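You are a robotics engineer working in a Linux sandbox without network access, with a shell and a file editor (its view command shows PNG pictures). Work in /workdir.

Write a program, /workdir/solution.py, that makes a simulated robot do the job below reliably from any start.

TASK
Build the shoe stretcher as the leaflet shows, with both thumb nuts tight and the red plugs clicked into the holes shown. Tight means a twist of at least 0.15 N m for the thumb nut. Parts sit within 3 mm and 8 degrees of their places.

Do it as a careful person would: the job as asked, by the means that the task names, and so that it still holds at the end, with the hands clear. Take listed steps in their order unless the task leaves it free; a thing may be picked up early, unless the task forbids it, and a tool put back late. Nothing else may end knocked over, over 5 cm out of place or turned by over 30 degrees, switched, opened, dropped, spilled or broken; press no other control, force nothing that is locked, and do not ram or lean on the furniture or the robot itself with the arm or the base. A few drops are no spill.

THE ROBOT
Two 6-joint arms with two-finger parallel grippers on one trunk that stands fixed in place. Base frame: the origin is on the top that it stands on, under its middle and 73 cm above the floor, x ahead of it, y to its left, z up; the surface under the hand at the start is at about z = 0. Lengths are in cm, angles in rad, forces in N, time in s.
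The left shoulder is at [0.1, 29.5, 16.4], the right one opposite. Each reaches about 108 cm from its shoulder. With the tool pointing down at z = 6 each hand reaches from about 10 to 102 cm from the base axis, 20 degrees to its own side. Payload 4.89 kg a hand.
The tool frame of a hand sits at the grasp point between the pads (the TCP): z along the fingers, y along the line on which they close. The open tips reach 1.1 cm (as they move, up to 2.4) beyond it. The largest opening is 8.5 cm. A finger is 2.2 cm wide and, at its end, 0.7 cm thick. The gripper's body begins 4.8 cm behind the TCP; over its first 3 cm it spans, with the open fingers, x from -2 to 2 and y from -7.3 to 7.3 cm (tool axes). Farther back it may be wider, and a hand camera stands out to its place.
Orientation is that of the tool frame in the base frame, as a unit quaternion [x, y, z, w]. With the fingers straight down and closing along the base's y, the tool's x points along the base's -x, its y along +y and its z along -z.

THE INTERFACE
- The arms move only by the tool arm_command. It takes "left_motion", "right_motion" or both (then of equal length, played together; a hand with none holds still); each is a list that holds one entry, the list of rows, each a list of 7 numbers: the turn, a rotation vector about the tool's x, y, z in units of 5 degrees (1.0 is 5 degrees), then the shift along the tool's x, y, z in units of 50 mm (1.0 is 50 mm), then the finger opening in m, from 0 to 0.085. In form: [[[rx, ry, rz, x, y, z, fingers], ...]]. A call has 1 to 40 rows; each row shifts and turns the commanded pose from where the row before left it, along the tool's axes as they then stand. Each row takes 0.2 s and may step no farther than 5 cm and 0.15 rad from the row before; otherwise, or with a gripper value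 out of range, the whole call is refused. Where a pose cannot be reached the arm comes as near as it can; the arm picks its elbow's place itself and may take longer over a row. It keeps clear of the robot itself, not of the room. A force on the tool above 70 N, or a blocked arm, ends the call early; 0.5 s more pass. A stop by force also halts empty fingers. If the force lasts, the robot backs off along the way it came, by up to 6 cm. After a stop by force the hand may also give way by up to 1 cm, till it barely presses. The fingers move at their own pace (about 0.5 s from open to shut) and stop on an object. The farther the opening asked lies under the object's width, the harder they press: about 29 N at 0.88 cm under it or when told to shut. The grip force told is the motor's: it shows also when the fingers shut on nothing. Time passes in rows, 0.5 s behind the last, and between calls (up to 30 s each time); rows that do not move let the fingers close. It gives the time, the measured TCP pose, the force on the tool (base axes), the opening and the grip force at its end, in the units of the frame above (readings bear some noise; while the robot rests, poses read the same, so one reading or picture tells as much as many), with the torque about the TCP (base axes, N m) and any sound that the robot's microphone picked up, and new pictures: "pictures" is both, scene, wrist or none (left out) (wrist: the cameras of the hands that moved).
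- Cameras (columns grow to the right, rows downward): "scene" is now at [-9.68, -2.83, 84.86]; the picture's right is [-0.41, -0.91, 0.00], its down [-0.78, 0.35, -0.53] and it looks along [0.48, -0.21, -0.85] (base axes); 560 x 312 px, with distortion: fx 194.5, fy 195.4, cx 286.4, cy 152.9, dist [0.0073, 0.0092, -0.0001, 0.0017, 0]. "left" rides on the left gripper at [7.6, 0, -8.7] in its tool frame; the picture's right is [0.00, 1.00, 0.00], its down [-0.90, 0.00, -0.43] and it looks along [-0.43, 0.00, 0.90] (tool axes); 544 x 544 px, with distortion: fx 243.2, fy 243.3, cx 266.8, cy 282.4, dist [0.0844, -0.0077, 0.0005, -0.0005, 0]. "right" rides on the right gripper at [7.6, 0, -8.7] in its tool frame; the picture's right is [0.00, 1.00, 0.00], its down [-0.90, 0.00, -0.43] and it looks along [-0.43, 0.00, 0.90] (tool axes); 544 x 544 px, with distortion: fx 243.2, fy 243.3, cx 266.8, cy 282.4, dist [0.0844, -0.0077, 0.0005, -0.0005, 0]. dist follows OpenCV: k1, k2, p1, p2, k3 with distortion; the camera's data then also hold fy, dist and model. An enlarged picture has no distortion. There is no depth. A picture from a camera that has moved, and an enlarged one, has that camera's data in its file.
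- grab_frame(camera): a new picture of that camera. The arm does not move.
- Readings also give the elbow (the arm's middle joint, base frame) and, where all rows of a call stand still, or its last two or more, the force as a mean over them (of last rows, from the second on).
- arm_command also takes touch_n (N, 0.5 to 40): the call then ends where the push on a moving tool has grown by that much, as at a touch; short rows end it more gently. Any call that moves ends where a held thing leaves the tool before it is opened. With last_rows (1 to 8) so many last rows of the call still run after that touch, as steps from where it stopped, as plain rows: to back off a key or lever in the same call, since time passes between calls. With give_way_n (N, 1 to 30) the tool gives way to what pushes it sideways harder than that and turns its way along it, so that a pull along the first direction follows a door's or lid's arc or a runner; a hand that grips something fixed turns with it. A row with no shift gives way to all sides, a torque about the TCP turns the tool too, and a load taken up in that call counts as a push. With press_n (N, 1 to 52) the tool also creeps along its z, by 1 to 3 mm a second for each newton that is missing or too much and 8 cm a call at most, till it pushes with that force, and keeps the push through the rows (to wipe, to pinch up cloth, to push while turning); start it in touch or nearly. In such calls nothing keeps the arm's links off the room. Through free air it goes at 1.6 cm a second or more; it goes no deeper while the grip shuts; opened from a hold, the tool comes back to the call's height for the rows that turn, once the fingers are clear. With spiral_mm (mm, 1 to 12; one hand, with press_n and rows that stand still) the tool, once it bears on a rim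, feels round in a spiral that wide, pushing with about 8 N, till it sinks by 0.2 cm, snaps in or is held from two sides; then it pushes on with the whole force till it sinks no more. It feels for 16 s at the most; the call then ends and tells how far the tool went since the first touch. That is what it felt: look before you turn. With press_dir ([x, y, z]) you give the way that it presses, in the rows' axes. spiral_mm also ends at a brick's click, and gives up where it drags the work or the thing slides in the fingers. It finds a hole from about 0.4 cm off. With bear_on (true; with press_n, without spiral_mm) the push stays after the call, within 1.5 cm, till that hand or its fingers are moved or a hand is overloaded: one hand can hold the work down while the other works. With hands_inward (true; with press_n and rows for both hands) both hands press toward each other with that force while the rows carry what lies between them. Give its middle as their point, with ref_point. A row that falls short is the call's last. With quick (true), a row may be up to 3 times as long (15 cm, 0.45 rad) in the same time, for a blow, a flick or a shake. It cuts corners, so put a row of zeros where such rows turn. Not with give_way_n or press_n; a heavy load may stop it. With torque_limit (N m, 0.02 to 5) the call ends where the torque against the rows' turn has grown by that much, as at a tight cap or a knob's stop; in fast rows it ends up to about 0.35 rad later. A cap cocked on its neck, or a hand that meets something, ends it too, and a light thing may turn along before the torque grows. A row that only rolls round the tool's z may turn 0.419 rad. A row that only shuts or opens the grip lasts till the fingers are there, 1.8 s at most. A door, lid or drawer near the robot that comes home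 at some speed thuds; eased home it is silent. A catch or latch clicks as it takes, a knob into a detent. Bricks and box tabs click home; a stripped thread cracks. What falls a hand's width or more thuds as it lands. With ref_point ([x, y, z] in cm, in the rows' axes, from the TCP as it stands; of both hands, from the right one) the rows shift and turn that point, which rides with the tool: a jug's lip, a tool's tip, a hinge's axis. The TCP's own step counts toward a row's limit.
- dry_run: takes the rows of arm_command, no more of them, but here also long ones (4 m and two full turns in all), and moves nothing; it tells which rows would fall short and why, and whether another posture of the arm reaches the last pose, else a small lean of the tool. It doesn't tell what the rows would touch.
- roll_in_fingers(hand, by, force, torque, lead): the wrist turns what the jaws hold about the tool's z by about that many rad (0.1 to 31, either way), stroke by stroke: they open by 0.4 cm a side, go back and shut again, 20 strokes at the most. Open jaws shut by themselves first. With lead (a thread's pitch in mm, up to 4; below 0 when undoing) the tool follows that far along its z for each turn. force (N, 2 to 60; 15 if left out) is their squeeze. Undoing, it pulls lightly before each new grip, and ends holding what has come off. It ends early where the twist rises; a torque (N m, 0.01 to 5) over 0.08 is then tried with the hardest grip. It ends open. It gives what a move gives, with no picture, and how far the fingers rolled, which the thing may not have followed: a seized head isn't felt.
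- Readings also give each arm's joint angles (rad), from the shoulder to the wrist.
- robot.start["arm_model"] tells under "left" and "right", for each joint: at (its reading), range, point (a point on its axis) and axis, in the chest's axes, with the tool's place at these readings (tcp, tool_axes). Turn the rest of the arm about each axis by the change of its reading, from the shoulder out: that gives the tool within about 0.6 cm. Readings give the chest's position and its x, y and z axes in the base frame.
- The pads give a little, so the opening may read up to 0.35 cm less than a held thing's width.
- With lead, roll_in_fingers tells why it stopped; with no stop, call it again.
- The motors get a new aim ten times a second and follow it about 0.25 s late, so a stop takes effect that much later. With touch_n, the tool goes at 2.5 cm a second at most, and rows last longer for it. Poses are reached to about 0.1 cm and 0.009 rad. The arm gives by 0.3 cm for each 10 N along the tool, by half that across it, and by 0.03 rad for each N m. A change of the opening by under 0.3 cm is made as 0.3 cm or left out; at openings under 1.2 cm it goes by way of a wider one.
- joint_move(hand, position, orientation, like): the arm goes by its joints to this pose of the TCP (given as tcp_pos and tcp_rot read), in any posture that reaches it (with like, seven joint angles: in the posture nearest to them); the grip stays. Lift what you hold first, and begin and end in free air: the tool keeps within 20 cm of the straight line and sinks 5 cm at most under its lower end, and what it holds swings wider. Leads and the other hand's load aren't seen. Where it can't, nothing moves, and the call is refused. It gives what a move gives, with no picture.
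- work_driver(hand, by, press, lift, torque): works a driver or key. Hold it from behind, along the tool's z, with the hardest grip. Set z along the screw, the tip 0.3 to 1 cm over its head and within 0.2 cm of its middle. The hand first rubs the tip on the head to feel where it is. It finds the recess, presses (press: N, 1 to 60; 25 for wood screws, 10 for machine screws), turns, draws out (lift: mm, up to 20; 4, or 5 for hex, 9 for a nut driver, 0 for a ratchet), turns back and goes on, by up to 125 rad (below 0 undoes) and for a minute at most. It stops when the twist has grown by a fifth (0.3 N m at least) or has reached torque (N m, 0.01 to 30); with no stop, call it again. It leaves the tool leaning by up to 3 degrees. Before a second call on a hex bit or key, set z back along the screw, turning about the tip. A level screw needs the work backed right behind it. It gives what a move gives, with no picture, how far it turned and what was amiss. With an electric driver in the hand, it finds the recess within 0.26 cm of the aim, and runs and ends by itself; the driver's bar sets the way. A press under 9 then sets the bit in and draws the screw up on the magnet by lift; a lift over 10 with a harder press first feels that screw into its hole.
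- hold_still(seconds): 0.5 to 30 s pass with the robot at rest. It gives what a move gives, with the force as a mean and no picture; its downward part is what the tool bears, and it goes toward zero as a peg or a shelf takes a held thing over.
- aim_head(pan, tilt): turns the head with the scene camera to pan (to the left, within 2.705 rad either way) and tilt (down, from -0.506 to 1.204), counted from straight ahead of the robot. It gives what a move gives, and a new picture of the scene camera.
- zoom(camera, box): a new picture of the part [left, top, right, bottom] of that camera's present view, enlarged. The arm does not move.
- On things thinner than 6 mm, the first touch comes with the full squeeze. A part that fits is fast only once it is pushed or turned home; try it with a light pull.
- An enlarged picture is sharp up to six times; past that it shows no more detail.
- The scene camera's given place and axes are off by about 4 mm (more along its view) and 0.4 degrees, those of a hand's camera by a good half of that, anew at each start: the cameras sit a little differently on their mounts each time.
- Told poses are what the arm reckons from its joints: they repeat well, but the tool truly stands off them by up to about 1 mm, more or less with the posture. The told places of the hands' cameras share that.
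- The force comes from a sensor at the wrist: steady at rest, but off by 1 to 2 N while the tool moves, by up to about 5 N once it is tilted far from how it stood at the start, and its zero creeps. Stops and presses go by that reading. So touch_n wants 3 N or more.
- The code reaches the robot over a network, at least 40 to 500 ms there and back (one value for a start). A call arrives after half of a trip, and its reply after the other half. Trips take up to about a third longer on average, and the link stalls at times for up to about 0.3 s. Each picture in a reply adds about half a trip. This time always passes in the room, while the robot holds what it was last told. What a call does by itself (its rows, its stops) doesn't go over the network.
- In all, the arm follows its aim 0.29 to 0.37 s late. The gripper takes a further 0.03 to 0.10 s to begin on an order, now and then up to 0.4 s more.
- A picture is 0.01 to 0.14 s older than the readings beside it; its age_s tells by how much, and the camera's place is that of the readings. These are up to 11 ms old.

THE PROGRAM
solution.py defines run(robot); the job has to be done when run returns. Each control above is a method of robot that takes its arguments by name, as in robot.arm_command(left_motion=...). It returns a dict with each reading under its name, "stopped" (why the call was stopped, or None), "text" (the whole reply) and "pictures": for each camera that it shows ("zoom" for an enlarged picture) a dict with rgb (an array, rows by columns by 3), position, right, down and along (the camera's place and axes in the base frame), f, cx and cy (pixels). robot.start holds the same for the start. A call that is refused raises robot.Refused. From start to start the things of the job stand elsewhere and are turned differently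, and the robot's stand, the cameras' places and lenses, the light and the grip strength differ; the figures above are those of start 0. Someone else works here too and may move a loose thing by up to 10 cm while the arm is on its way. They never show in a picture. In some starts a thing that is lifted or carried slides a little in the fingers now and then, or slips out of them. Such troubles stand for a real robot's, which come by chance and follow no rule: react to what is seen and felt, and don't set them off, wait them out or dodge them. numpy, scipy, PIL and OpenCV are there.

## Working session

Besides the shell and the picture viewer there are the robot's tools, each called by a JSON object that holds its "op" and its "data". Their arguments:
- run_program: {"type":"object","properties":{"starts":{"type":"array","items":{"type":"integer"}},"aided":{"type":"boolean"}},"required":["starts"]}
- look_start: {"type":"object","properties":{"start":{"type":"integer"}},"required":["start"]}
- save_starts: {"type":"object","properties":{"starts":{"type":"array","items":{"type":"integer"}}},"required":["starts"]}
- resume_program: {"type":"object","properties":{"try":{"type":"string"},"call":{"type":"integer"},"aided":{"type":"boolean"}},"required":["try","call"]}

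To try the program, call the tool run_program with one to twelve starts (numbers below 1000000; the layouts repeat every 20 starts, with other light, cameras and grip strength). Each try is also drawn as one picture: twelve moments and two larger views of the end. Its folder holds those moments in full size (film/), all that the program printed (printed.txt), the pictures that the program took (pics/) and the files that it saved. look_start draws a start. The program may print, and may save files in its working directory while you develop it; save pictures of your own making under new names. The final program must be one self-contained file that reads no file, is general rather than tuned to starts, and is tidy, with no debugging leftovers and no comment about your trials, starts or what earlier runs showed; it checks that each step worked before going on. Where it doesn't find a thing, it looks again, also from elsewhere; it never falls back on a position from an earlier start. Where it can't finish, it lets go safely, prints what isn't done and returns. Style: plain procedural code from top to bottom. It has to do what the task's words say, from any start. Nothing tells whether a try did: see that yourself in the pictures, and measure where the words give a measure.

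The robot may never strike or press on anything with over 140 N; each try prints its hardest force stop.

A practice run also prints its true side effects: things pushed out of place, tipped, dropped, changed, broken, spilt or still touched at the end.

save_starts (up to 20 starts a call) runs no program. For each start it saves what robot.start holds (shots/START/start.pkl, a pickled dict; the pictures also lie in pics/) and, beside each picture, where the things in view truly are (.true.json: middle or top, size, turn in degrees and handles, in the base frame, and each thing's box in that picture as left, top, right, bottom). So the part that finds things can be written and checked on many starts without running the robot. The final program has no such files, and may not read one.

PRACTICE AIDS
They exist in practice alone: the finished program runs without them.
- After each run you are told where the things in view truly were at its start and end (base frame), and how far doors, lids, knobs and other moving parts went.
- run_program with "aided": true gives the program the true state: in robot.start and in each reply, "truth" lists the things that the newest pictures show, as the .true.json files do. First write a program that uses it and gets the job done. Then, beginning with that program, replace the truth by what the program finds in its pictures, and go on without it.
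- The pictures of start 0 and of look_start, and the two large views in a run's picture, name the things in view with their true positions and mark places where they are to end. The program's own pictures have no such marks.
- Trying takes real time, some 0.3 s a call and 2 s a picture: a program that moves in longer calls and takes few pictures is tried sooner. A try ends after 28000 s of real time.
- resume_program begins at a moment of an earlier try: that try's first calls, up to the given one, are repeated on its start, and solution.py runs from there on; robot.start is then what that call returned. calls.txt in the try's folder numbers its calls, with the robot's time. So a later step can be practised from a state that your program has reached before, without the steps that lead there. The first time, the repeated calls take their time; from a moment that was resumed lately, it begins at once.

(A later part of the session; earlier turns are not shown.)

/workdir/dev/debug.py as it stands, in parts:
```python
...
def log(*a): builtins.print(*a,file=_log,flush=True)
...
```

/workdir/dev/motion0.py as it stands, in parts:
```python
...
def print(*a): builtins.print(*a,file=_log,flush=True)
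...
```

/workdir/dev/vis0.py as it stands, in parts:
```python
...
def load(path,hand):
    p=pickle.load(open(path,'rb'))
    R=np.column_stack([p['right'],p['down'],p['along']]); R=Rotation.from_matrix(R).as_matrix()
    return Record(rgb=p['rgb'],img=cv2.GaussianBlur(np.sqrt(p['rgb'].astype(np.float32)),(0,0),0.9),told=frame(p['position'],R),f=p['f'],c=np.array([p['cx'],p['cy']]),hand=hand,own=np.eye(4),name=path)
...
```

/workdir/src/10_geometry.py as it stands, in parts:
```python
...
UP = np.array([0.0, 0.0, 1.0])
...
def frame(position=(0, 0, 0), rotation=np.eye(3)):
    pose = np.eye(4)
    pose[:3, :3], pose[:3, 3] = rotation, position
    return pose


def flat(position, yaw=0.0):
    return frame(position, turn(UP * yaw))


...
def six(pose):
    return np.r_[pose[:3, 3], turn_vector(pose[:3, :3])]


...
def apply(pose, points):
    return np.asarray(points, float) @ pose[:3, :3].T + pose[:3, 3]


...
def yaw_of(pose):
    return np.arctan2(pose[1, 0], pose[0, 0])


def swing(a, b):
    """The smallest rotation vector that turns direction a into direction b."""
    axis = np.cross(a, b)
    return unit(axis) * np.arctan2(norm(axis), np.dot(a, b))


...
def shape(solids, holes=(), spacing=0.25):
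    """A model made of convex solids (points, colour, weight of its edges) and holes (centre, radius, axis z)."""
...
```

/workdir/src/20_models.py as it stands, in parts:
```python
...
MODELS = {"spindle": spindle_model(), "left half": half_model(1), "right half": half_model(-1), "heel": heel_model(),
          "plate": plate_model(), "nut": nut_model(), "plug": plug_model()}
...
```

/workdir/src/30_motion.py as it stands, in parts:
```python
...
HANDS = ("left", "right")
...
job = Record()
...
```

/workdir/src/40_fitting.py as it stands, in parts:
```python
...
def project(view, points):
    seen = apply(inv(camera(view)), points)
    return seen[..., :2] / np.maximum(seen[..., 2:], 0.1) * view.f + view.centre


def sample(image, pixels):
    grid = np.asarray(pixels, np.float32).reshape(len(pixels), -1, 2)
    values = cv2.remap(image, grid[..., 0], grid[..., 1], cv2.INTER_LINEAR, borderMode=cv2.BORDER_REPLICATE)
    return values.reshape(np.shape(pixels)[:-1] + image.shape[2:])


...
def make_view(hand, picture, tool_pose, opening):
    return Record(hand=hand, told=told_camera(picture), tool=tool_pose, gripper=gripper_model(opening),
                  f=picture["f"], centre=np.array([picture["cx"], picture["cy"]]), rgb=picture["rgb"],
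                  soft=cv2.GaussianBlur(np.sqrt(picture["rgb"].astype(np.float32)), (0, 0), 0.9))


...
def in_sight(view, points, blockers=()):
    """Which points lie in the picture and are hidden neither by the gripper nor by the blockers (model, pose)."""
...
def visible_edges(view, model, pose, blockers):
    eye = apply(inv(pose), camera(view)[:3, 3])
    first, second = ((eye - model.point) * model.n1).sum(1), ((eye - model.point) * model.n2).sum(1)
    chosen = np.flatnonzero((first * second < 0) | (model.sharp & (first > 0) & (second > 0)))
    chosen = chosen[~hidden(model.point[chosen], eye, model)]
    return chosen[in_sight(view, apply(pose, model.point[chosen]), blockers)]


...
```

```bash
cd /workdir && cat dev/debug.py dev/lib1.py dev/explore1.py dev/mj.py
```

```text
# ================================================================ development hooks
import builtins, pickle, time
_log=open('log.txt','w')
def log(*a): builtins.print(*a,file=_log,flush=True)
np.set_printoptions(precision=2,suppress=True,linewidth=200)
def ps(p): return f"{p[:3,3].round(2)} yaw {np.degrees(yaw_of(p)):.1f} lean {np.degrees(swing(UP,p[:3,2]*np.sign(p[2,2])))[:2].round(1)}"
def ds(p): v=six(p); return f"{v[:3].round(2)} {np.degrees(v[3:]).round(1)}"
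DBG=Record(n=0,calls=0,truth={},pics=0,save=True)
class Spy:
    def __init__(s,r): s.r=r; s.start=r.start; s.Refused=r.Refused; s.note(r.start)
    def note(s,o):
        if o.get('truth'): DBG.last_truth=o['truth']
    def __getattr__(s,name):
        def f(**k):
            DBG.calls+=1; o=getattr(s.r,name)(**k); s.note(o)
            if name=='zoom': return o
            if name=='dry_run':
                if 'short' in o['text']: log(f'   #{DBG.calls} dry',o['text'][:150].replace('\n',' '))
                return o
            hs=[h for h in HANDS if h+'_motion' in k or k.get('hand')==h]
            opt={a:b for a,b in k.items() if 'motion' not in a}
            for h in hs:
                q=frame(o[h+'_tcp_pos'],Rotation.from_quat(o[h+'_tcp_rot']).as_matrix())
                log(f"   #{DBG.calls} t{o['t']:.0f} {h[0].upper()} {name if name!='arm_command' else len(k[h+'_motion'][0])} {opt or ''} {q[:3,3]} y{np.degrees(yaw_of(q[:3,:3]@DOWN)):.1f} F{o.get(h+'_mean force') or o[h+'_force']} T{o[h+'_wrist_torque']} w{o[h+'_grip_width']} g{o[h+'_grasp_force']}",(o['stopped'] or '')[:90])
            extra=[l for l in o['text'].split('\n') if not any(l.startswith(p) for p in ('t:','left_','right_','chest','head','truth','left joints','right joints','stopped in row'))]
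            if extra: log('      >',' | '.join(extra)[:500])
            return o
        return f
_make_view=make_view
def make_view(hand,picture,tool_pose,opening):
    v=_make_view(hand,picture,tool_pose,opening); DBG.pics+=1; v.id=DBG.pics
    v.raw=dict(picture,hand=hand,opening=opening,tool=tool_pose,mount=job.mount[hand],error=job.camera_error[hand].copy(),truth=getattr(DBG,'last_truth',None))
    if DBG.save:
        r=dict(v.raw); r['rgb']=None; r['png']=cv2.imencode('.png',v.rgb[:,:,::-1])[1]; pickle.dump(r,open(f'v{v.id:03d}.pkl','wb'))
    return v
def overlay(v,m,pose,blockers=(),text=''):
    im=v.rgb[:,:,::-1].copy()
    for u in project(v,apply(pose,m.point[visible_edges(v,m,pose,blockers)])): cv2.circle(im,(int(round(u[0])),int(round(u[1]))),1,(0,255,0),-1)
    cv2.putText(im,text,(4,16),0,0.5,(0,255,255)); return im
_fit=fit
def fit(model,pose,views,spread,blockers=(),**k):
    p,q=_fit(model,pose,views,spread,blockers,**k)
    if getattr(DBG,'quiet',0): return p,q
    name=[n for n,m in MODELS.items() if m is model][0]; DBG.n+=1
    log(f'  fit{DBG.n:03d} v{[v.id for v in views]} {name} q {q:.2f} {ps(p)} | moved {ds(inv(pose)@p)}')
    if DBG.save: cv2.imwrite(f'f{DBG.n:03d}.jpg',np.hstack([overlay(v,model,p,blockers,f'{DBG.n} {name} {q:.2f}') for v in views[:2]]))
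    return p,q
TRUTH={'stretcher spindle':('spindle',[-4.5,0,2.95]),'left wooden toe half':('left half',[5.7,.35,2.1]),'right wooden toe half':('right half',[5.7,-.35,2.1]),'wooden heel block':('heel',[-.2,0,2.05]),'brass hinge plate':('plate',[0,0,.15]),'thumb nut':('nut',[0,0,.7]),'red bunion plug':('plug',[0,0,.2])}
def true_poses(truth):
    out=[]
    for t in truth:
        if t['name'] in TRUTH:
            n,o=TRUTH[t['name']]; out.append((n,flat(t['centre'],np.radians(t['yaw']))@frame(-np.array(o)),t))
    return out

RESTING=[1,1,0.1,0.01,0.01,0.3]
HELD=[0.3,0.1,0.15,0.04,0.08,0.08]
def kind(name): return name.rstrip(' 123')
def grip_pose(x,y,tip,w,yaw): return pointing_down([x,y,tip+tip_reach(w)],yaw)
def others(*names): return [(MODELS[kind(n)],p) for n,p in job.poses.items() if n not in names]
def look(hand,name,spread=RESTING,points=None,**k):
    m=MODELS[kind(name)]; p=job.poses[name]
    v=photograph(hand,around(apply(p,m.corners if points is None else points),0.8))
    job.poses[name],q=fit(m,p,[v],spread,others(name),**k)
    return v
def look_held(hand,name):
    m=MODELS[kind(name)]; p=tool(hand)@job.held
    v=photograph(hand,around(apply(p,m.corners),0.6))
    p=v.tool@job.held
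    job.poses[name],q=fit(m,p,[v],HELD,pivot=v.tool@frame([0,0,1.8]))
    new=inv(v.tool)@job.poses[name]; log('  held change',ds(inv(job.held)@new)); job.held=new
def pick(hand,name,grip,w,spare=1.6):
    log('== pick',name,hand)
    park(other(hand))
    job.opening[hand]=w+spare
    top=MODELS[kind(name)].corners[:,2].max()
    travel(hand,shifted(job.poses[name]@grip,UP*6))
    look(hand,name)
    settle(hand,shifted(job.poses[name]@grip,UP*(min(top,3)+.5)))
    look(hand,name,reaches=(.2,.15,.1))
    move(hand,job.poses[name]@grip,step=0.6,touch_n=10); pre=inv(tool(hand))@job.poses[name]
    job.held=inv(tool(hand))@job.poses[name]
    set_fingers(hand,max(0,w-1.2))
    move(hand,shifted(tool(hand),UP*1.5),step=0.3)
    move(hand,shifted(tool(hand),UP*3),step=1.5)
    job.reading=job.robot.hold_still(seconds=0.6)
    look_held(hand,name)
def refresh():
    for n,s in job.done.items(): job.poses[n]=job.poses['spindle']@s
def place(hand,name,seat,entry,stop,offset,points,target='spindle'):
    log('== place',name,hand)
    goal=lambda h,off=(0,0,0): job.poses[target]@shifted(seat,UP*h+off)@inv(job.held)
    travel(hand,goal(entry+1.0,offset))
    look_held(hand,name)
    look(hand,target,points=points)
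    if target=='spindle': refresh()
    settle(hand,goal(entry+1.0),within=0.2)
    look_held(hand,name)
    settle(hand,goal(entry+0.3))
    look_held(hand,name)
    align(hand,[0,0,-PLUG_PIN if 'plug' in name else 0],apply(job.poses[target]@seat,[0,0,0]))
    slide(hand,UP*(goal(stop)[2,3]-tool(hand)[2,3]),0.15,touch_n=6)
    log('  reached',ds(inv(job.poses[target]@seat)@tool(hand)@job.held))
    look_held(hand,name)
    log('  reached',ds(inv(job.poses[target]@seat)@tool(hand)@job.held))
def leave(hand,w,spare=0.8):
    set_fingers(hand,w+spare); slide(hand,UP*5,1.5)
def side_look(name,tag):
    h='right' if gap(tool('right'),rest_pose('right'))[0]<3 else 'left'
def press(hand,point,yaw,force):
    job.opening[hand]=0
    travel(hand,pointing_down(point+UP*(2.41+1.2),yaw))
    move(hand,pointing_down(point+UP*(2.41-1.2),yaw),step=0.15,touch_n=4)
    log('  touch at',tool(hand)[2,3]-2.41-point[2])
    for f in force:
        command(hand,still_rows(hand,5),press_n=f)
        log('  pressed',f,tool(hand)[2,3]-2.41-point[2])
    move(hand,shifted(tool(hand),UP*5))
def begin(robot):
    job.robot=Spy(robot); job.reading=robot.start
    job.opening={h:8.5 for h in HANDS}; job.camera_error={h:np.eye(4) for h in HANDS}
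    job.mount={h:inv(tool(h))@told_camera(robot.start['pictures'][h]) for h in HANDS}
    job.arm_base={h:np.array(robot.start['arm_model'][h]['point'][0][:2]) for h in HANDS}
    job.poses={}; job.done={}
    for h in HANDS:
        move(h,at_height(tool(h),38),pointing_down([42,SIDE[h]*27,30],0,-0.3))
    T={}
    for h in HANDS:
        photograph(h)
        for n,p,t in true_poses(DBG.last_truth): T[(n,tuple(t['centre']))]=p
    cnt={}
    for (n,_),p in T.items():
        if n in('nut','plug'): cnt[n]=cnt.get(n,0)+1; n=f'{n} {cnt[n]}'
        job.poses[n]=p; log(n,ps(p))
def calib(hand):
    park(other(hand)); S=job.poses['spindle']; c=apply(S,[2,0,3]); e=easy_yaw(hand,c); seen=[]
    m=MODELS['spindle']
    for yaw,slant,pitch in [(-1.8,.2,0),(-.9,.1,-.4),(0,.5,.35),(0.3,.1,0),(.9,.1,-.4),(1.8,.2,0)]:
        g=facing(hand,c,21,e+yaw,slant,pitch)
        if not can_reach(hand,g): continue
        travel(hand,g)
        v=photograph(hand,around(apply(S,m.corners),1))
        p,q=fit(m,S,[v],[1,1,.5,.03,.03,.2],others('spindle'),reaches=(.7,.5,.35,.25,.15,.1,.1)); seen.append((v,p))
    p,r=calibrate(hand,m,seen); log('calib',hand,ds(job.camera_error[hand]),ps(p),r); job.poses['spindle']=p
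    for v,_ in seen: fit(m,p,[v],[1,1,.5,.03,.03,.2],others('spindle'),reaches=(.2,.1,.1))
import os
START=int(os.getcwd().split('start')[-1])
def align(hand,point,target):
    for k in range(8):
        e=(target-apply(tool(hand)@job.held,point))*[1,1,0]
        log('  align err',e.round(3))
        if norm(e)<0.04: break
        creep(hand,e*0.6)
def run(robot):
    begin(robot)
    calib('right'); calib('left')
    for name,hand,s in (('left half','left',1),('right half','right',-1)):
        pick(hand,name,grip_pose(4.9,s*.35,1.15,3.9,0),3.9)
        seat=frame([0,s*STUD_Y,SEAT])
        place(hand,name,seat,5.52,0.3,np.array([0,s*7,0]),box((-11,9),(-3,3),(0,6)))
        leave(hand,3.9,0.3)
        job.poses[name]=job.poses['spindle']@seat; look(hand,name,[.2,.2,.4,.03,.05,.05]); log(' seat',ds(inv(job.poses['spindle']@seat)@job.poses[name]))
        press(hand,apply(job.poses['spindle']@seat,[5.0,s*0.6,TOE_TOP]),yaw_of(job.poses['spindle'])+np.pi/2,[10,20])
        job.done[name]=seat; refresh()
        look(hand,'spindle'); look(hand,name,[.2,.2,.4,.03,.05,.05]); log(' seat',ds(inv(job.poses['spindle']@seat)@job.poses[name]))
    hand='left'
    pick(hand,'plate',grip_pose(0,0,0.0,2.8,np.pi/2),2.8)
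    seat=frame([0,0,SEAT+HUMP])
    place(hand,'plate',seat,1.4,-0.1,np.array([0,0,2]),box((-3,3),(-3,3),(4,6)))
    leave(hand,2.8); job.done['plate']=seat; refresh(); look(hand,'plate',[.2,.2,.4,.03,.05,.05])
    for name,s in (('nut 1',1),('nut 2',-1)):
        job.poses[name]=flat(job.poses[name][:3,3],yaw_of(job.poses['spindle']))
        pick(hand,name,grip_pose(0,0,0.5,2.3,0),2.3)
        seat=frame([0,s*STUD_Y,SEAT+HUMP+PLATE_THICK])
        place(hand,name,seat,1.1,0.3,np.array([0,0,2]),box((-3,3),(-3,3),(4,6)))
        for k in range(3):
            job.reading=job.robot.roll_in_fingers(hand=hand,by=20,force=15,torque=0.07,lead=1.0)
            job.opening[hand]=3.1
        leave(hand,2.3); job.done[name]=seat; refresh(); look(hand,'spindle'); refresh(); look(hand,name,[.2,.2,.6,.03,.05,.05]); log(' seat',ds(inv(job.poses['spindle']@seat)@job.poses[name]))
    hand='right'
    pick(hand,'heel',grip_pose(0,0,1.6,5.2,0),5.2)
    seat=frame([HEEL_PIN_X,0,SEAT])
    place(hand,'heel',seat,4.1,-0.4,np.array([3,-6,0]),box((-18,1),(-3,3),(0,6)))
    command(hand,still_rows(hand,5),press_n=15)
    leave(hand,5.2); job.done['heel']=seat; refresh(); look(hand,'heel',[.2,.2,.4,.03,.05,.05])
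    for name,s,k in (('plug 1',1,0),('plug 2',-1,1),('plug 3',1,2)):
        job.poses[name]=flat(job.poses[name][:3,3],yaw_of(job.poses['spindle']))
        pick(hand,name,grip_pose(0,0,0.15,1.7,np.pi),1.7)
        half='left half' if s>0 else 'right half'
        seat=frame([PLUG_HOLES[k][0],s*PLUG_HOLES[k][1],TOE_TOP])
        place(hand,name,seat,0.9,0.0,np.array([0,0,2]),box((4,13),(-2,2),(2.6,)),half)
        for f in (8,15,25,35,45): command(hand,still_rows(hand,4),press_n=f)
        leave(hand,1.7); job.done[name]=job.done[half]@seat; refresh(); look(hand,name,[.2,.2,.6,.03,.05,.05])
    park(hand)
import sys,cv2,numpy as np,pickle,os
run=sys.argv[1]; n=int(sys.argv[2]); size=int(sys.argv[3]); ims=[]
for a in sys.argv[4:]:
    r=run
    if ':' in a: r,a=a.split(':')
    if a[0]=='v': im=cv2.imdecode(pickle.load(open(f'runs/{r}/v{int(a[1:]):03d}.pkl','rb'))['png'],1)
    else: im=cv2.imread(f'runs/{r}/f{int(a):03d}.jpg')
    for k in range(im.shape[1]//im.shape[0]): ims.append(cv2.resize(im[:,k*544:k*544+544],(size,size),interpolation=cv2.INTER_AREA))
ims+=[ims[0]*0]*(-len(ims)%n)
cv2.imwrite('tmp/a.png',np.vstack([np.hstack(ims[i:i+n]) for i in range(0,len(ims),n)]))
```

```bash
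cd /workdir && ls runs runs/007_start0 runs/012_start68 | head -150; cat shots/0/pics/*scene*.true.json | head -c 3000
```

```text
runs:
002_start1
003_start8
004_start8
005_start8
006_start8
007_start0
007_start1
007_start10
007_start11
007_start12
007_start2
007_start3
007_start4
007_start5
007_start6
007_start7
007_start9
008_start1021
008_start13
008_start14
008_start15
008_start16
008_start17
008_start18
008_start19
008_start28
008_start5042
009_start11
009_start6
009_start8
010_start8
011_start108
011_start28
011_start48
011_start68
011_start8
011_start88
012_start28
012_start68
012_start8

runs/007_start0:
calls.txt
film
film.png
leaf.pkl
leaf.png
pics
printed.txt
solution.py
sv_left.pkl
sv_left.png
sv_right.pkl
sv_right.png
sw_left.pkl
sw_left.png
sw_right.pkl
sw_right.png

runs/012_start68:
calls.txt
f001.jpg
f002.jpg
f003.jpg
f004.jpg
f005.jpg
f006.jpg
f007.jpg
f008.jpg
f009.jpg
f010.jpg
f011.jpg
f012.jpg
f013.jpg
f014.jpg
f015.jpg
f016.jpg
f017.jpg
f018.jpg
f019.jpg
f020.jpg
f021.jpg
f022.jpg
f023.jpg
f024.jpg
f025.jpg
f026.jpg
f027.jpg
f028.jpg
f029.jpg
f030.jpg
f031.jpg
f032.jpg
f033.jpg
f034.jpg
f035.jpg
f036.jpg
f037.jpg
f038.jpg
f039.jpg
f040.jpg
f041.jpg
f042.jpg
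f043.jpg
f044.jpg
f045.jpg
f046.jpg
f047.jpg
f048.jpg
f049.jpg
f050.jpg
f051.jpg
f052.jpg
f053.jpg
f054.jpg
f055.jpg
f056.jpg
f057.jpg
f058.jpg
f059.jpg
f060.jpg
f061.jpg
f062.jpg
f063.jpg
f064.jpg
f065.jpg
f066.jpg
f067.jpg
f068.jpg
f069.jpg
f070.jpg
f071.jpg
f072.jpg
f073.jpg
f074.jpg
f075.jpg
f076.jpg
f077.jpg
f078.jpg
f079.jpg
f080.jpg
f081.jpg
f082.jpg
f083.jpg
f084.jpg
f085.jpg
f086.jpg
f087.jpg
f088.jpg
{"time_s": 0.0, "things": [{"name": "stretcher spindle", "centre": [26.6, -12.7, 4.0], "size": [27.4, 6.2, 5.9], "yaw": -176.0, "tilt": 0, "foot_top_z": [1.0, 6.9], "box": [260, 155, 293, 206]}, {"name": "left wooden toe half", "centre": [29.8, 15.9, 3.1], "size": [15.6, 3.9, 4.2], "yaw": -86.0, "tilt": 0, "foot_top_z": [1.0, 5.2], "box": [191, 190, 231, 211]}, {"name": "right wooden toe half", "centre": [20.2, -22.7, 3.1], "size": [15.6, 3.9, 4.2], "yaw": 169.0, "tilt": 0, "foot_top_z": [1.0, 5.2], "box": [294, 165, 309, 200]}, {"name": "brass hinge plate", "centre": [42.5, -3.0, 1.9], "size": [2.8, 6.6, 0.3], "yaw": -90.0, "tilt": 0, "foot_top_z": [1.7, 2.0], "box": [241, 155, 249, 166]}, {"name": "wooden heel block", "centre": [45.3, -14.3, 3.1], "size": [5.2, 5.2, 4.1], "yaw": 77.0, "tilt": 0, "foot_top_z": [1.0, 5.1], "box": [258, 142, 269, 154]}, {"name": "thumb nut", "centre": [35.0, 0.1, 1.7], "size": [2.3, 2.3, 1.4], "yaw": -29.0, "tilt": 0, "foot_top_z": [1.0, 2.4], "box": [241, 172, 245, 178]}, {"name": "thumb nut", "centre": [37.4, 18.6, 1.7], "size": [2.3, 2.3, 1.4], "yaw": 167.0, "tilt": 0, "foot_top_z": [1.0, 2.4], "box": [200, 183, 206, 188]}, {"name": "red bunion plug", "centre": [40.5, -34.4, 3.0], "size": [1.7, 1.7, 2.2], "yaw": -90.0, "tilt": 0, "foot_top_z": [1.9, 4.1]}, {"name": "red bunion plug", "centre": [40.5, -39.0, 3.0], "size": [1.7, 1.7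, 2.2], "yaw": -90.0, "tilt": 0, "foot_top_z": [1.9, 4.1]}, {"name": "red bunion plug", "centre": [40.5, -43.6, 3.0], "size": [1.7, 1.7, 2.2], "yaw": -90.0, "tilt": 0, "foot_top_z": [1.9, 4.1]}, {"name": "drilled plug block", "centre": [40.5, -39.0, 1.9], "size": [14.0, 5.0, 1.8], "yaw": -90.0, "tilt": 0, "foot_top_z": [1.0, 2.8], "box": [297, 130, 325, 148]}, {"name": "stretcher leaflet", "centre": [60.9, -19.4, 13.3], "size": [42.0, 19.3, 26.5], "yaw": -91.0, "tilt": 0, "foot_top_z": [0.0, 26.5], "box": [208, 69, 304, 151]}, {"name": "blue work board", "centre": [34.5, -13.0, 0.9], "size": [76.0, 30.0, 1.7], "yaw": -90.0, "tilt": 0, "foot_top_z": [0.0, 1.7], "box": [186, 122, 330, 230]}]}
```

View /workdir/start0/pics/000_scene.png

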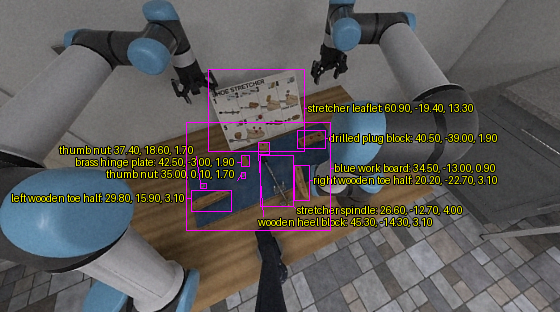

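```bash
cd /workdir && cat runs/007_start0/solution.py | tail -40; python -c "
import pickle
for n in ['sv_left','sw_left','leaf']:
    d=pickle.load(open(f'runs/007_start0/{n}.pkl','rb')); print(n,{k:(getattr(v,'shape',v) if k!='truth' else len(v)) for k,v in d.items()})
"
python - <<'E'
import cv2,numpy as np
ims=[cv2.imread(f'runs/007_start{s}/{n}.png') for s in (0,6) for n in ('sv_left','sv_right','sw_left')]
cv2.imwrite('tmp/a.png',np.vstack([np.hstack(ims[:3]),np.hstack(ims[3:])]))
E
```

```text
        for h,p in paths.items():
            W.aim[h]=p[i:i+40][-1]
            d=inv(W.aim[h])@tool(h)
            print('  move',h,W.read['t'],np.round(W.aim[h][:3,3],2),'err',np.round(d[:3,3],2),np.round(np.degrees(turn_vector(d[:3,:3])),2),W.read[h+'_force'],W.read[h+'_wrist_torque'],W.read[h+'_grip_width'],W.read['stopped'] or '')
            if W.read['stopped'] or np.linalg.norm(d[:3,3])>0.5 or np.linalg.norm(turn_vector(d[:3,:3]))>0.03: W.aim[h]=tool(h)
        if W.read['stopped']: break
    return W.read['stopped']
def down(p,yaw=0,pitch=0): return frame(p,yawed(yaw)@turn([0,-pitch,0])@DOWN)
def facing(hand,target,dist,yaw=0,slant=0,pitch=0):
    """tool pose whose camera is dist from target, line of sight slant from vertical"""
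    pose=down([0,0,0],yaw,pitch)
    sight=yawed(yaw)@[np.sin(slant),0,-np.cos(slant)]
    pose[:3,3]=np.asarray(target)-dist*sight-pose[:3,:3]@W.mount[hand][:3,3]
    return pose
def snap(hand,points=None,name=None,box=None):
    L=W.lens[hand]; size=np.array(L['rgb'].shape[1::-1])
    if box is None:
        c=apply(inv(tool(hand)@W.mount[hand]),points); xy=c[:,:2]/np.maximum(c[:,2:],1)
        r2=np.minimum((xy**2).sum(1,keepdims=True),3)
        uv=np.clip(xy*(1+L['dist'][0]*r2+L['dist'][1]*r2**2)*L['f']+[L['cx'],L['cy']],0,size)
        half=np.clip(np.ptp(uv,axis=0).max()/2,46,size.min()/2); mid=np.clip((uv.min(0)+uv.max(0))/2,half,size-half)
        box=[int(v) for v in (*(mid-half),*(mid+half))]
    r=W.robot.zoom(camera=hand,box=box); p=r['pictures']['zoom']
    p['hand']=hand; p['tool']=tool(hand); p['opening']=W.read[hand+'_grip_width']; p['truth']=r.get('truth')
    if name: pickle.dump(p,open(name+'.pkl','wb')); cv2.imwrite(name+'.png',p['rgb'][:,:,::-1])
    return p
def ball(c,r): return np.asarray(c)+np.vstack([np.eye(3),-np.eye(3)])*r
def run(robot):
    init(robot)
    T={t['name']:t for t in robot.start['truth']}
    L=np.array(T['stretcher leaflet']['centre'])
    move({h:[down([*tool(h)[:2,3],38]),down([34,s*27,32])] for h,s in zip(HANDS,(1,-1))},rest=3)
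    for h in HANDS:
        snap(h,box=[0,0,544,544],name='sv_'+h)
    move({h:down([42,s*27,30],0,-0.3) for h,s in zip(HANDS,(1,-1))},rest=3)
    for h in HANDS:
        snap(h,box=[0,0,544,544],name='sw_'+h)
    C=L+[-4.5,-15,-6]
    move({'right':facing('right',C,26,0,np.radians(55),np.radians(40))},rest=3)
    snap('right',ball(C,8),'leaf')
sv_left {'position': (3,), 'right': (3,), 'down': (3,), 'along': (3,), 'f': 263.0, 'cx': 267.0, 'cy': 281.4, 'age_s': 0.031, 'rgb': (544, 544, 3), 'hand': 'left', 'tool': (4, 4), 'opening': 8.53, 'truth': 13}
sw_left {'position': (3,), 'right': (3,), 'down': (3,), 'along': (3,), 'f': 263.0, 'cx': 267.0, 'cy': 281.4, 'age_s': 0.026, 'rgb': (544, 544, 3), 'hand': 'left', 'tool': (4, 4), 'opening': 8.53, 'truth': 13}
leaf {'position': (3,), 'right': (3,), 'down': (3,), 'along': (3,), 'f': 867.8, 'cx': 271.1, 'cy': 414.4, 'age_s': 0.03, 'rgb': (544, 544, 3), 'hand': 'right', 'tool': (4, 4), 'opening': 8.53, 'truth': 13}
```

View /workdir/tmp/a.png

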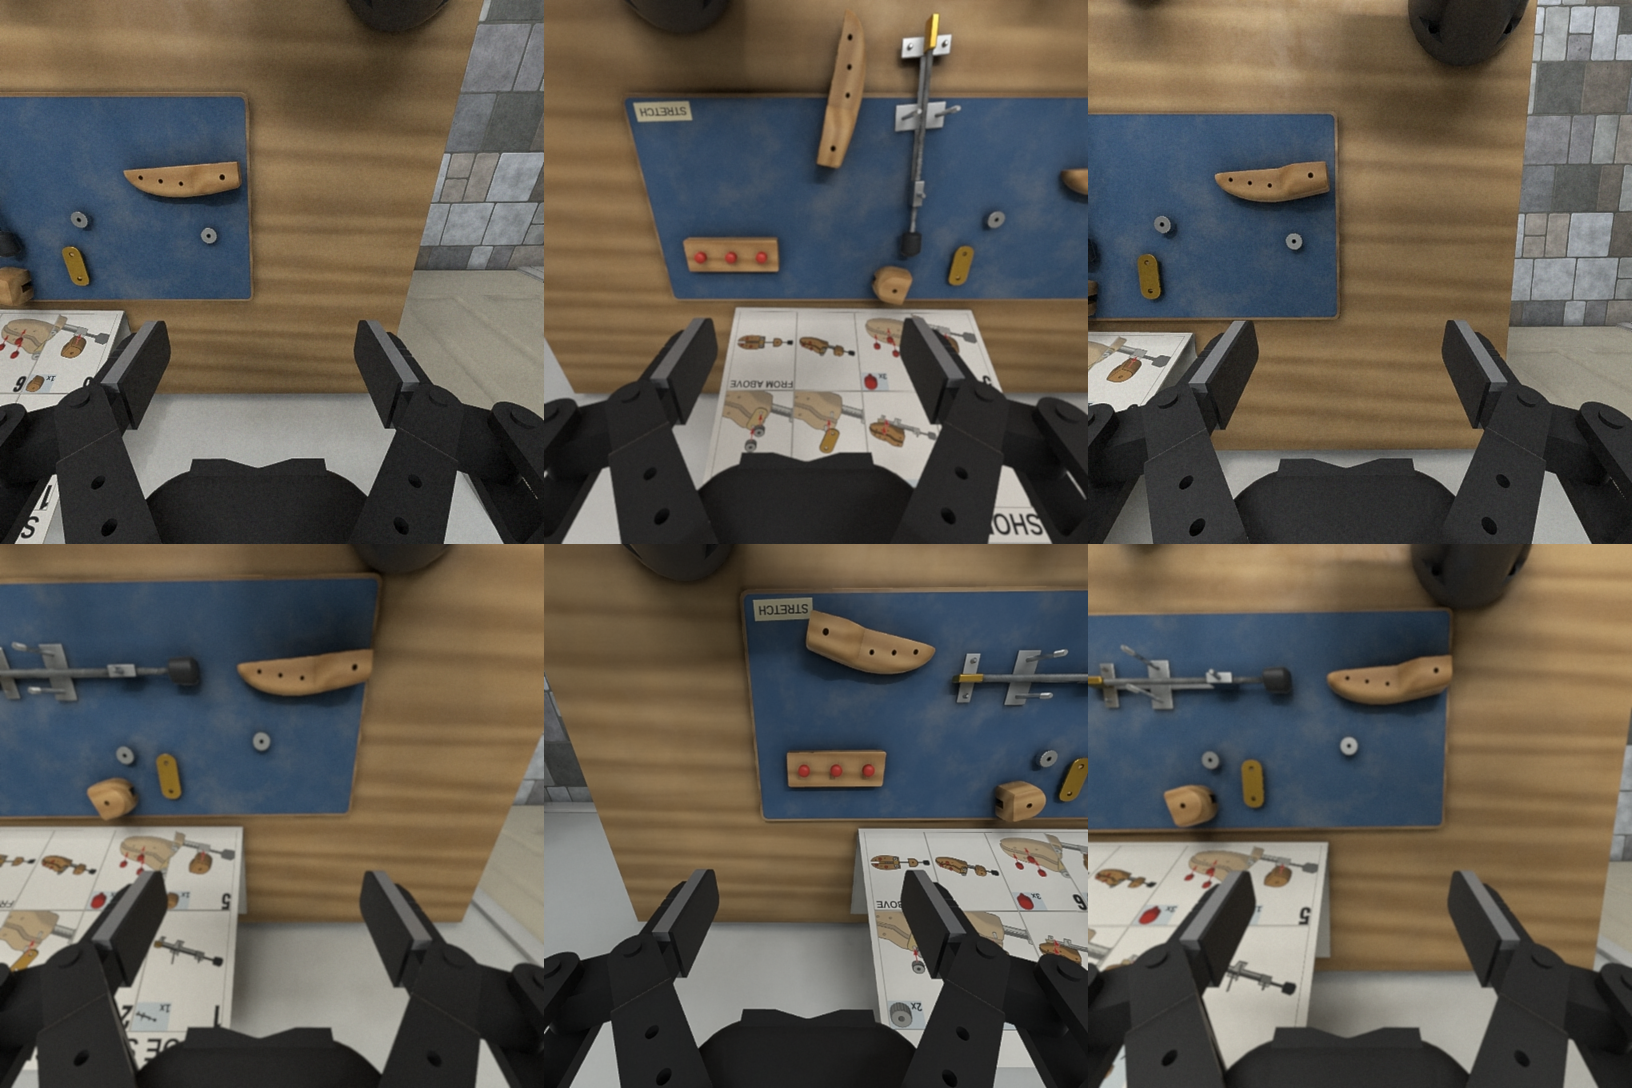

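```bash
cd /workdir && cat > dev/off.py <<'E'
# offline helpers: exec src, load saved views
import glob,pickle,os,sys,time
for _f in sorted(glob.glob('/workdir/src/*.py')): exec(compile(open(_f).read(),_f,'exec'))
np.set_printoptions(precision=2,suppress=True,linewidth=200)
job.camera_error={h:np.eye(4) for h in HANDS}
TRUTH={'stretcher spindle':('spindle',[-4.5,0,2.95]),'left wooden toe half':('left half',[5.7,.35,2.1]),'right wooden toe half':('right half',[5.7,-.35,2.1]),'wooden heel block':('heel',[-.2,0,2.05]),'brass hinge plate':('plate',[0,0,.15]),'thumb nut':('nut',[0,0,.7]),'red bunion plug':('plug',[0,0,.2])}
def true_poses(truth):
    out=[]
    for t in truth:
        if t['name'] in TRUTH:
            n,o=TRUTH[t['name']]; out.append((n,flat(t['centre'],np.radians(t['yaw']))@frame(-np.array(o)),t))
    return out
def ps(p): return f"{p[:3,3].round(2)} yaw {np.degrees(yaw_of(p)):.1f} lean {np.degrees(swing(UP,p[:3,2]))[:2].round(1)}"
def ds(p): v=six(p); return f"{v[:3].round(2)} {np.degrees(v[3:]).round(1)}"
def load(f):
    d=pickle.load(open(f,'rb'))
    if d.get('rgb') is None: d['rgb']=cv2.imdecode(d['png'],1)[:,:,::-1].copy()
    if 'error' in d: job.camera_error[d['hand']]=d['error']
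    v=make_view(d['hand'],d,d['tool'],d['opening']); v.truth=d.get('truth'); v.raw=d; return v
def overlay(v,m,pose,blockers=(),im=None,col=(0,255,0),r=1):
    im=v.rgb[:,:,::-1].copy() if im is None else im
    for u in project(v,apply(pose,m.point[visible_edges(v,m,pose,blockers)])): cv2.circle(im,(int(round(u[0])),int(round(u[1]))),r,col,-1)
    return im
def montage(ims,n,size=None,out='/workdir/tmp/a.png'):
    if size: ims=[cv2.resize(i,(size,size*i.shape[0]//i.shape[1]),interpolation=cv2.INTER_AREA) for i in ims]
    ims=list(ims)+[ims[0]*0]*(-len(ims)%n)
    cv2.imwrite(out,np.vstack([np.hstack(ims[i:i+n]) for i in range(0,len(ims),n)]))
SURVEYS=sorted(glob.glob('/workdir/runs/007_*')+glob.glob('/workdir/runs/008_*'),key=lambda s:int(s.split('start')[1]))
E
cat > tmp/c1.py <<'E'
exec(open('/workdir/dev/off.py').read())
rows={}
for r in SURVEYS:
  for n in ('sw_left','sw_right'):
    v=load(f'{r}/{n}.pkl'); im=cv2.GaussianBlur(v.rgb.astype(np.float32),(0,0),0.8)+4
    T={t['name']:t for t in v.truth}; B=T['blue work board']; Bp=flat([*B['centre'][:2],1],np.radians(B['yaw']))
    def col(P):
        P=P[in_sight(v,P)]
        if len(P)<3: return None
        c=np.log(sample(im,project(v,P))); return np.median(np.c_[c[:,0]-c[:,2],c[:,1]-(c[:,0]+c[:,2])/2,c.mean(1)],0)
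    g=np.array([(x,y,0) for x in np.linspace(-36,36,30) for y in np.linspace(-13,13,12)])
    rows.setdefault('board',[]).append(b:=col(apply(Bp,g)))
    g=np.array([(x,y,-1) for x in np.linspace(-36,36,30) for y in (-17,-19,-21)])
    rows.setdefault('table',[]).append(col(apply(Bp,g)))
    for name,p,t in true_poses(v.truth):
        m=MODELS[name]
        for c in set(m.colour):
            k=(m.colour==c)&(m.skin_normal[:,2]>.5); x=col(apply(p,m.skin[k]))
            if x is not None: rows.setdefault(f'{name} {c}',[]).append(x)
for k,x in rows.items():
    x=np.array([a for a in x if a is not None]); print(f'{k:14s}',len(x),'u',np.percentile(x[:,0],[0,10,50,90,100]),'v',np.percentile(x[:,1],[0,10,50,90,100]),'L',np.exp(np.percentile(x[:,2],[0,10,50,90,100])).round())
E
python tmp/c1.py
python - <<'E'
import cv2,numpy as np,glob
fs=sorted(glob.glob('/workdir/runs/00[78]_*/leaf.png'))[:6]
ims=[cv2.imread(f) for f in fs]
cv2.imwrite('/workdir/tmp/a.png',np.vstack([np.hstack(ims[:3]),np.hstack(ims[3:])]))
E
```

```text
board          44 u [-0.65 -0.59 -0.5  -0.41 -0.24] v [0.   0.01 0.02 0.04 0.04] L [ 62.  68.  78.  85. 100.]
table          44 u [0.34 0.41 0.5  0.59 0.77] v [0.04 0.05 0.06 0.08 0.08] L [ 86. 100. 117. 132. 155.]
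left half 1    25 u [0.48 0.55 0.62 0.68 0.88] v [0.06 0.06 0.07 0.09 0.09] L [ 84.  93. 104. 116. 118.]
plate 2        37 u [0.94 1.04 1.16 1.24 1.5 ] v [0.23 0.31 0.35 0.36 0.37] L [55. 59. 69. 84. 87.]
nut 3          57 u [-0.25 -0.11 -0.01  0.08  0.29] v [-0.01  0.    0.02  0.03  0.04] L [ 72.  89. 118. 144. 217.]
spindle 2      33 u [-0.17  0.48  0.81  1.09  1.28] v [0.02 0.12 0.24 0.3  0.36] L [ 49.  69. 106. 154. 224.]
spindle 3      43 u [-0.24 -0.08 -0.    0.11  0.24] v [-0.01  0.    0.02  0.03  0.03] L [ 54.  79. 101. 124. 151.]
spindle 5      31 u [-0.15 -0.12 -0.04  0.04  0.24] v [-0.01 -0.    0.01  0.02  0.04] L [37. 41. 51. 58. 65.]
right half 1   23 u [0.45 0.51 0.57 0.66 0.7 ] v [0.06 0.06 0.07 0.08 0.1 ] L [ 67.  88. 113. 129. 143.]
heel 1         38 u [0.52 0.55 0.62 0.72 0.77] v [0.06 0.07 0.09 0.1  0.1 ] L [ 88.  98. 114. 125. 138.]
plug 4         66 u [0.86 1.04 1.15 1.22 1.27] v [-0.43 -0.41 -0.38 -0.24 -0.12] L [53. 64. 72. 81. 94.]
```

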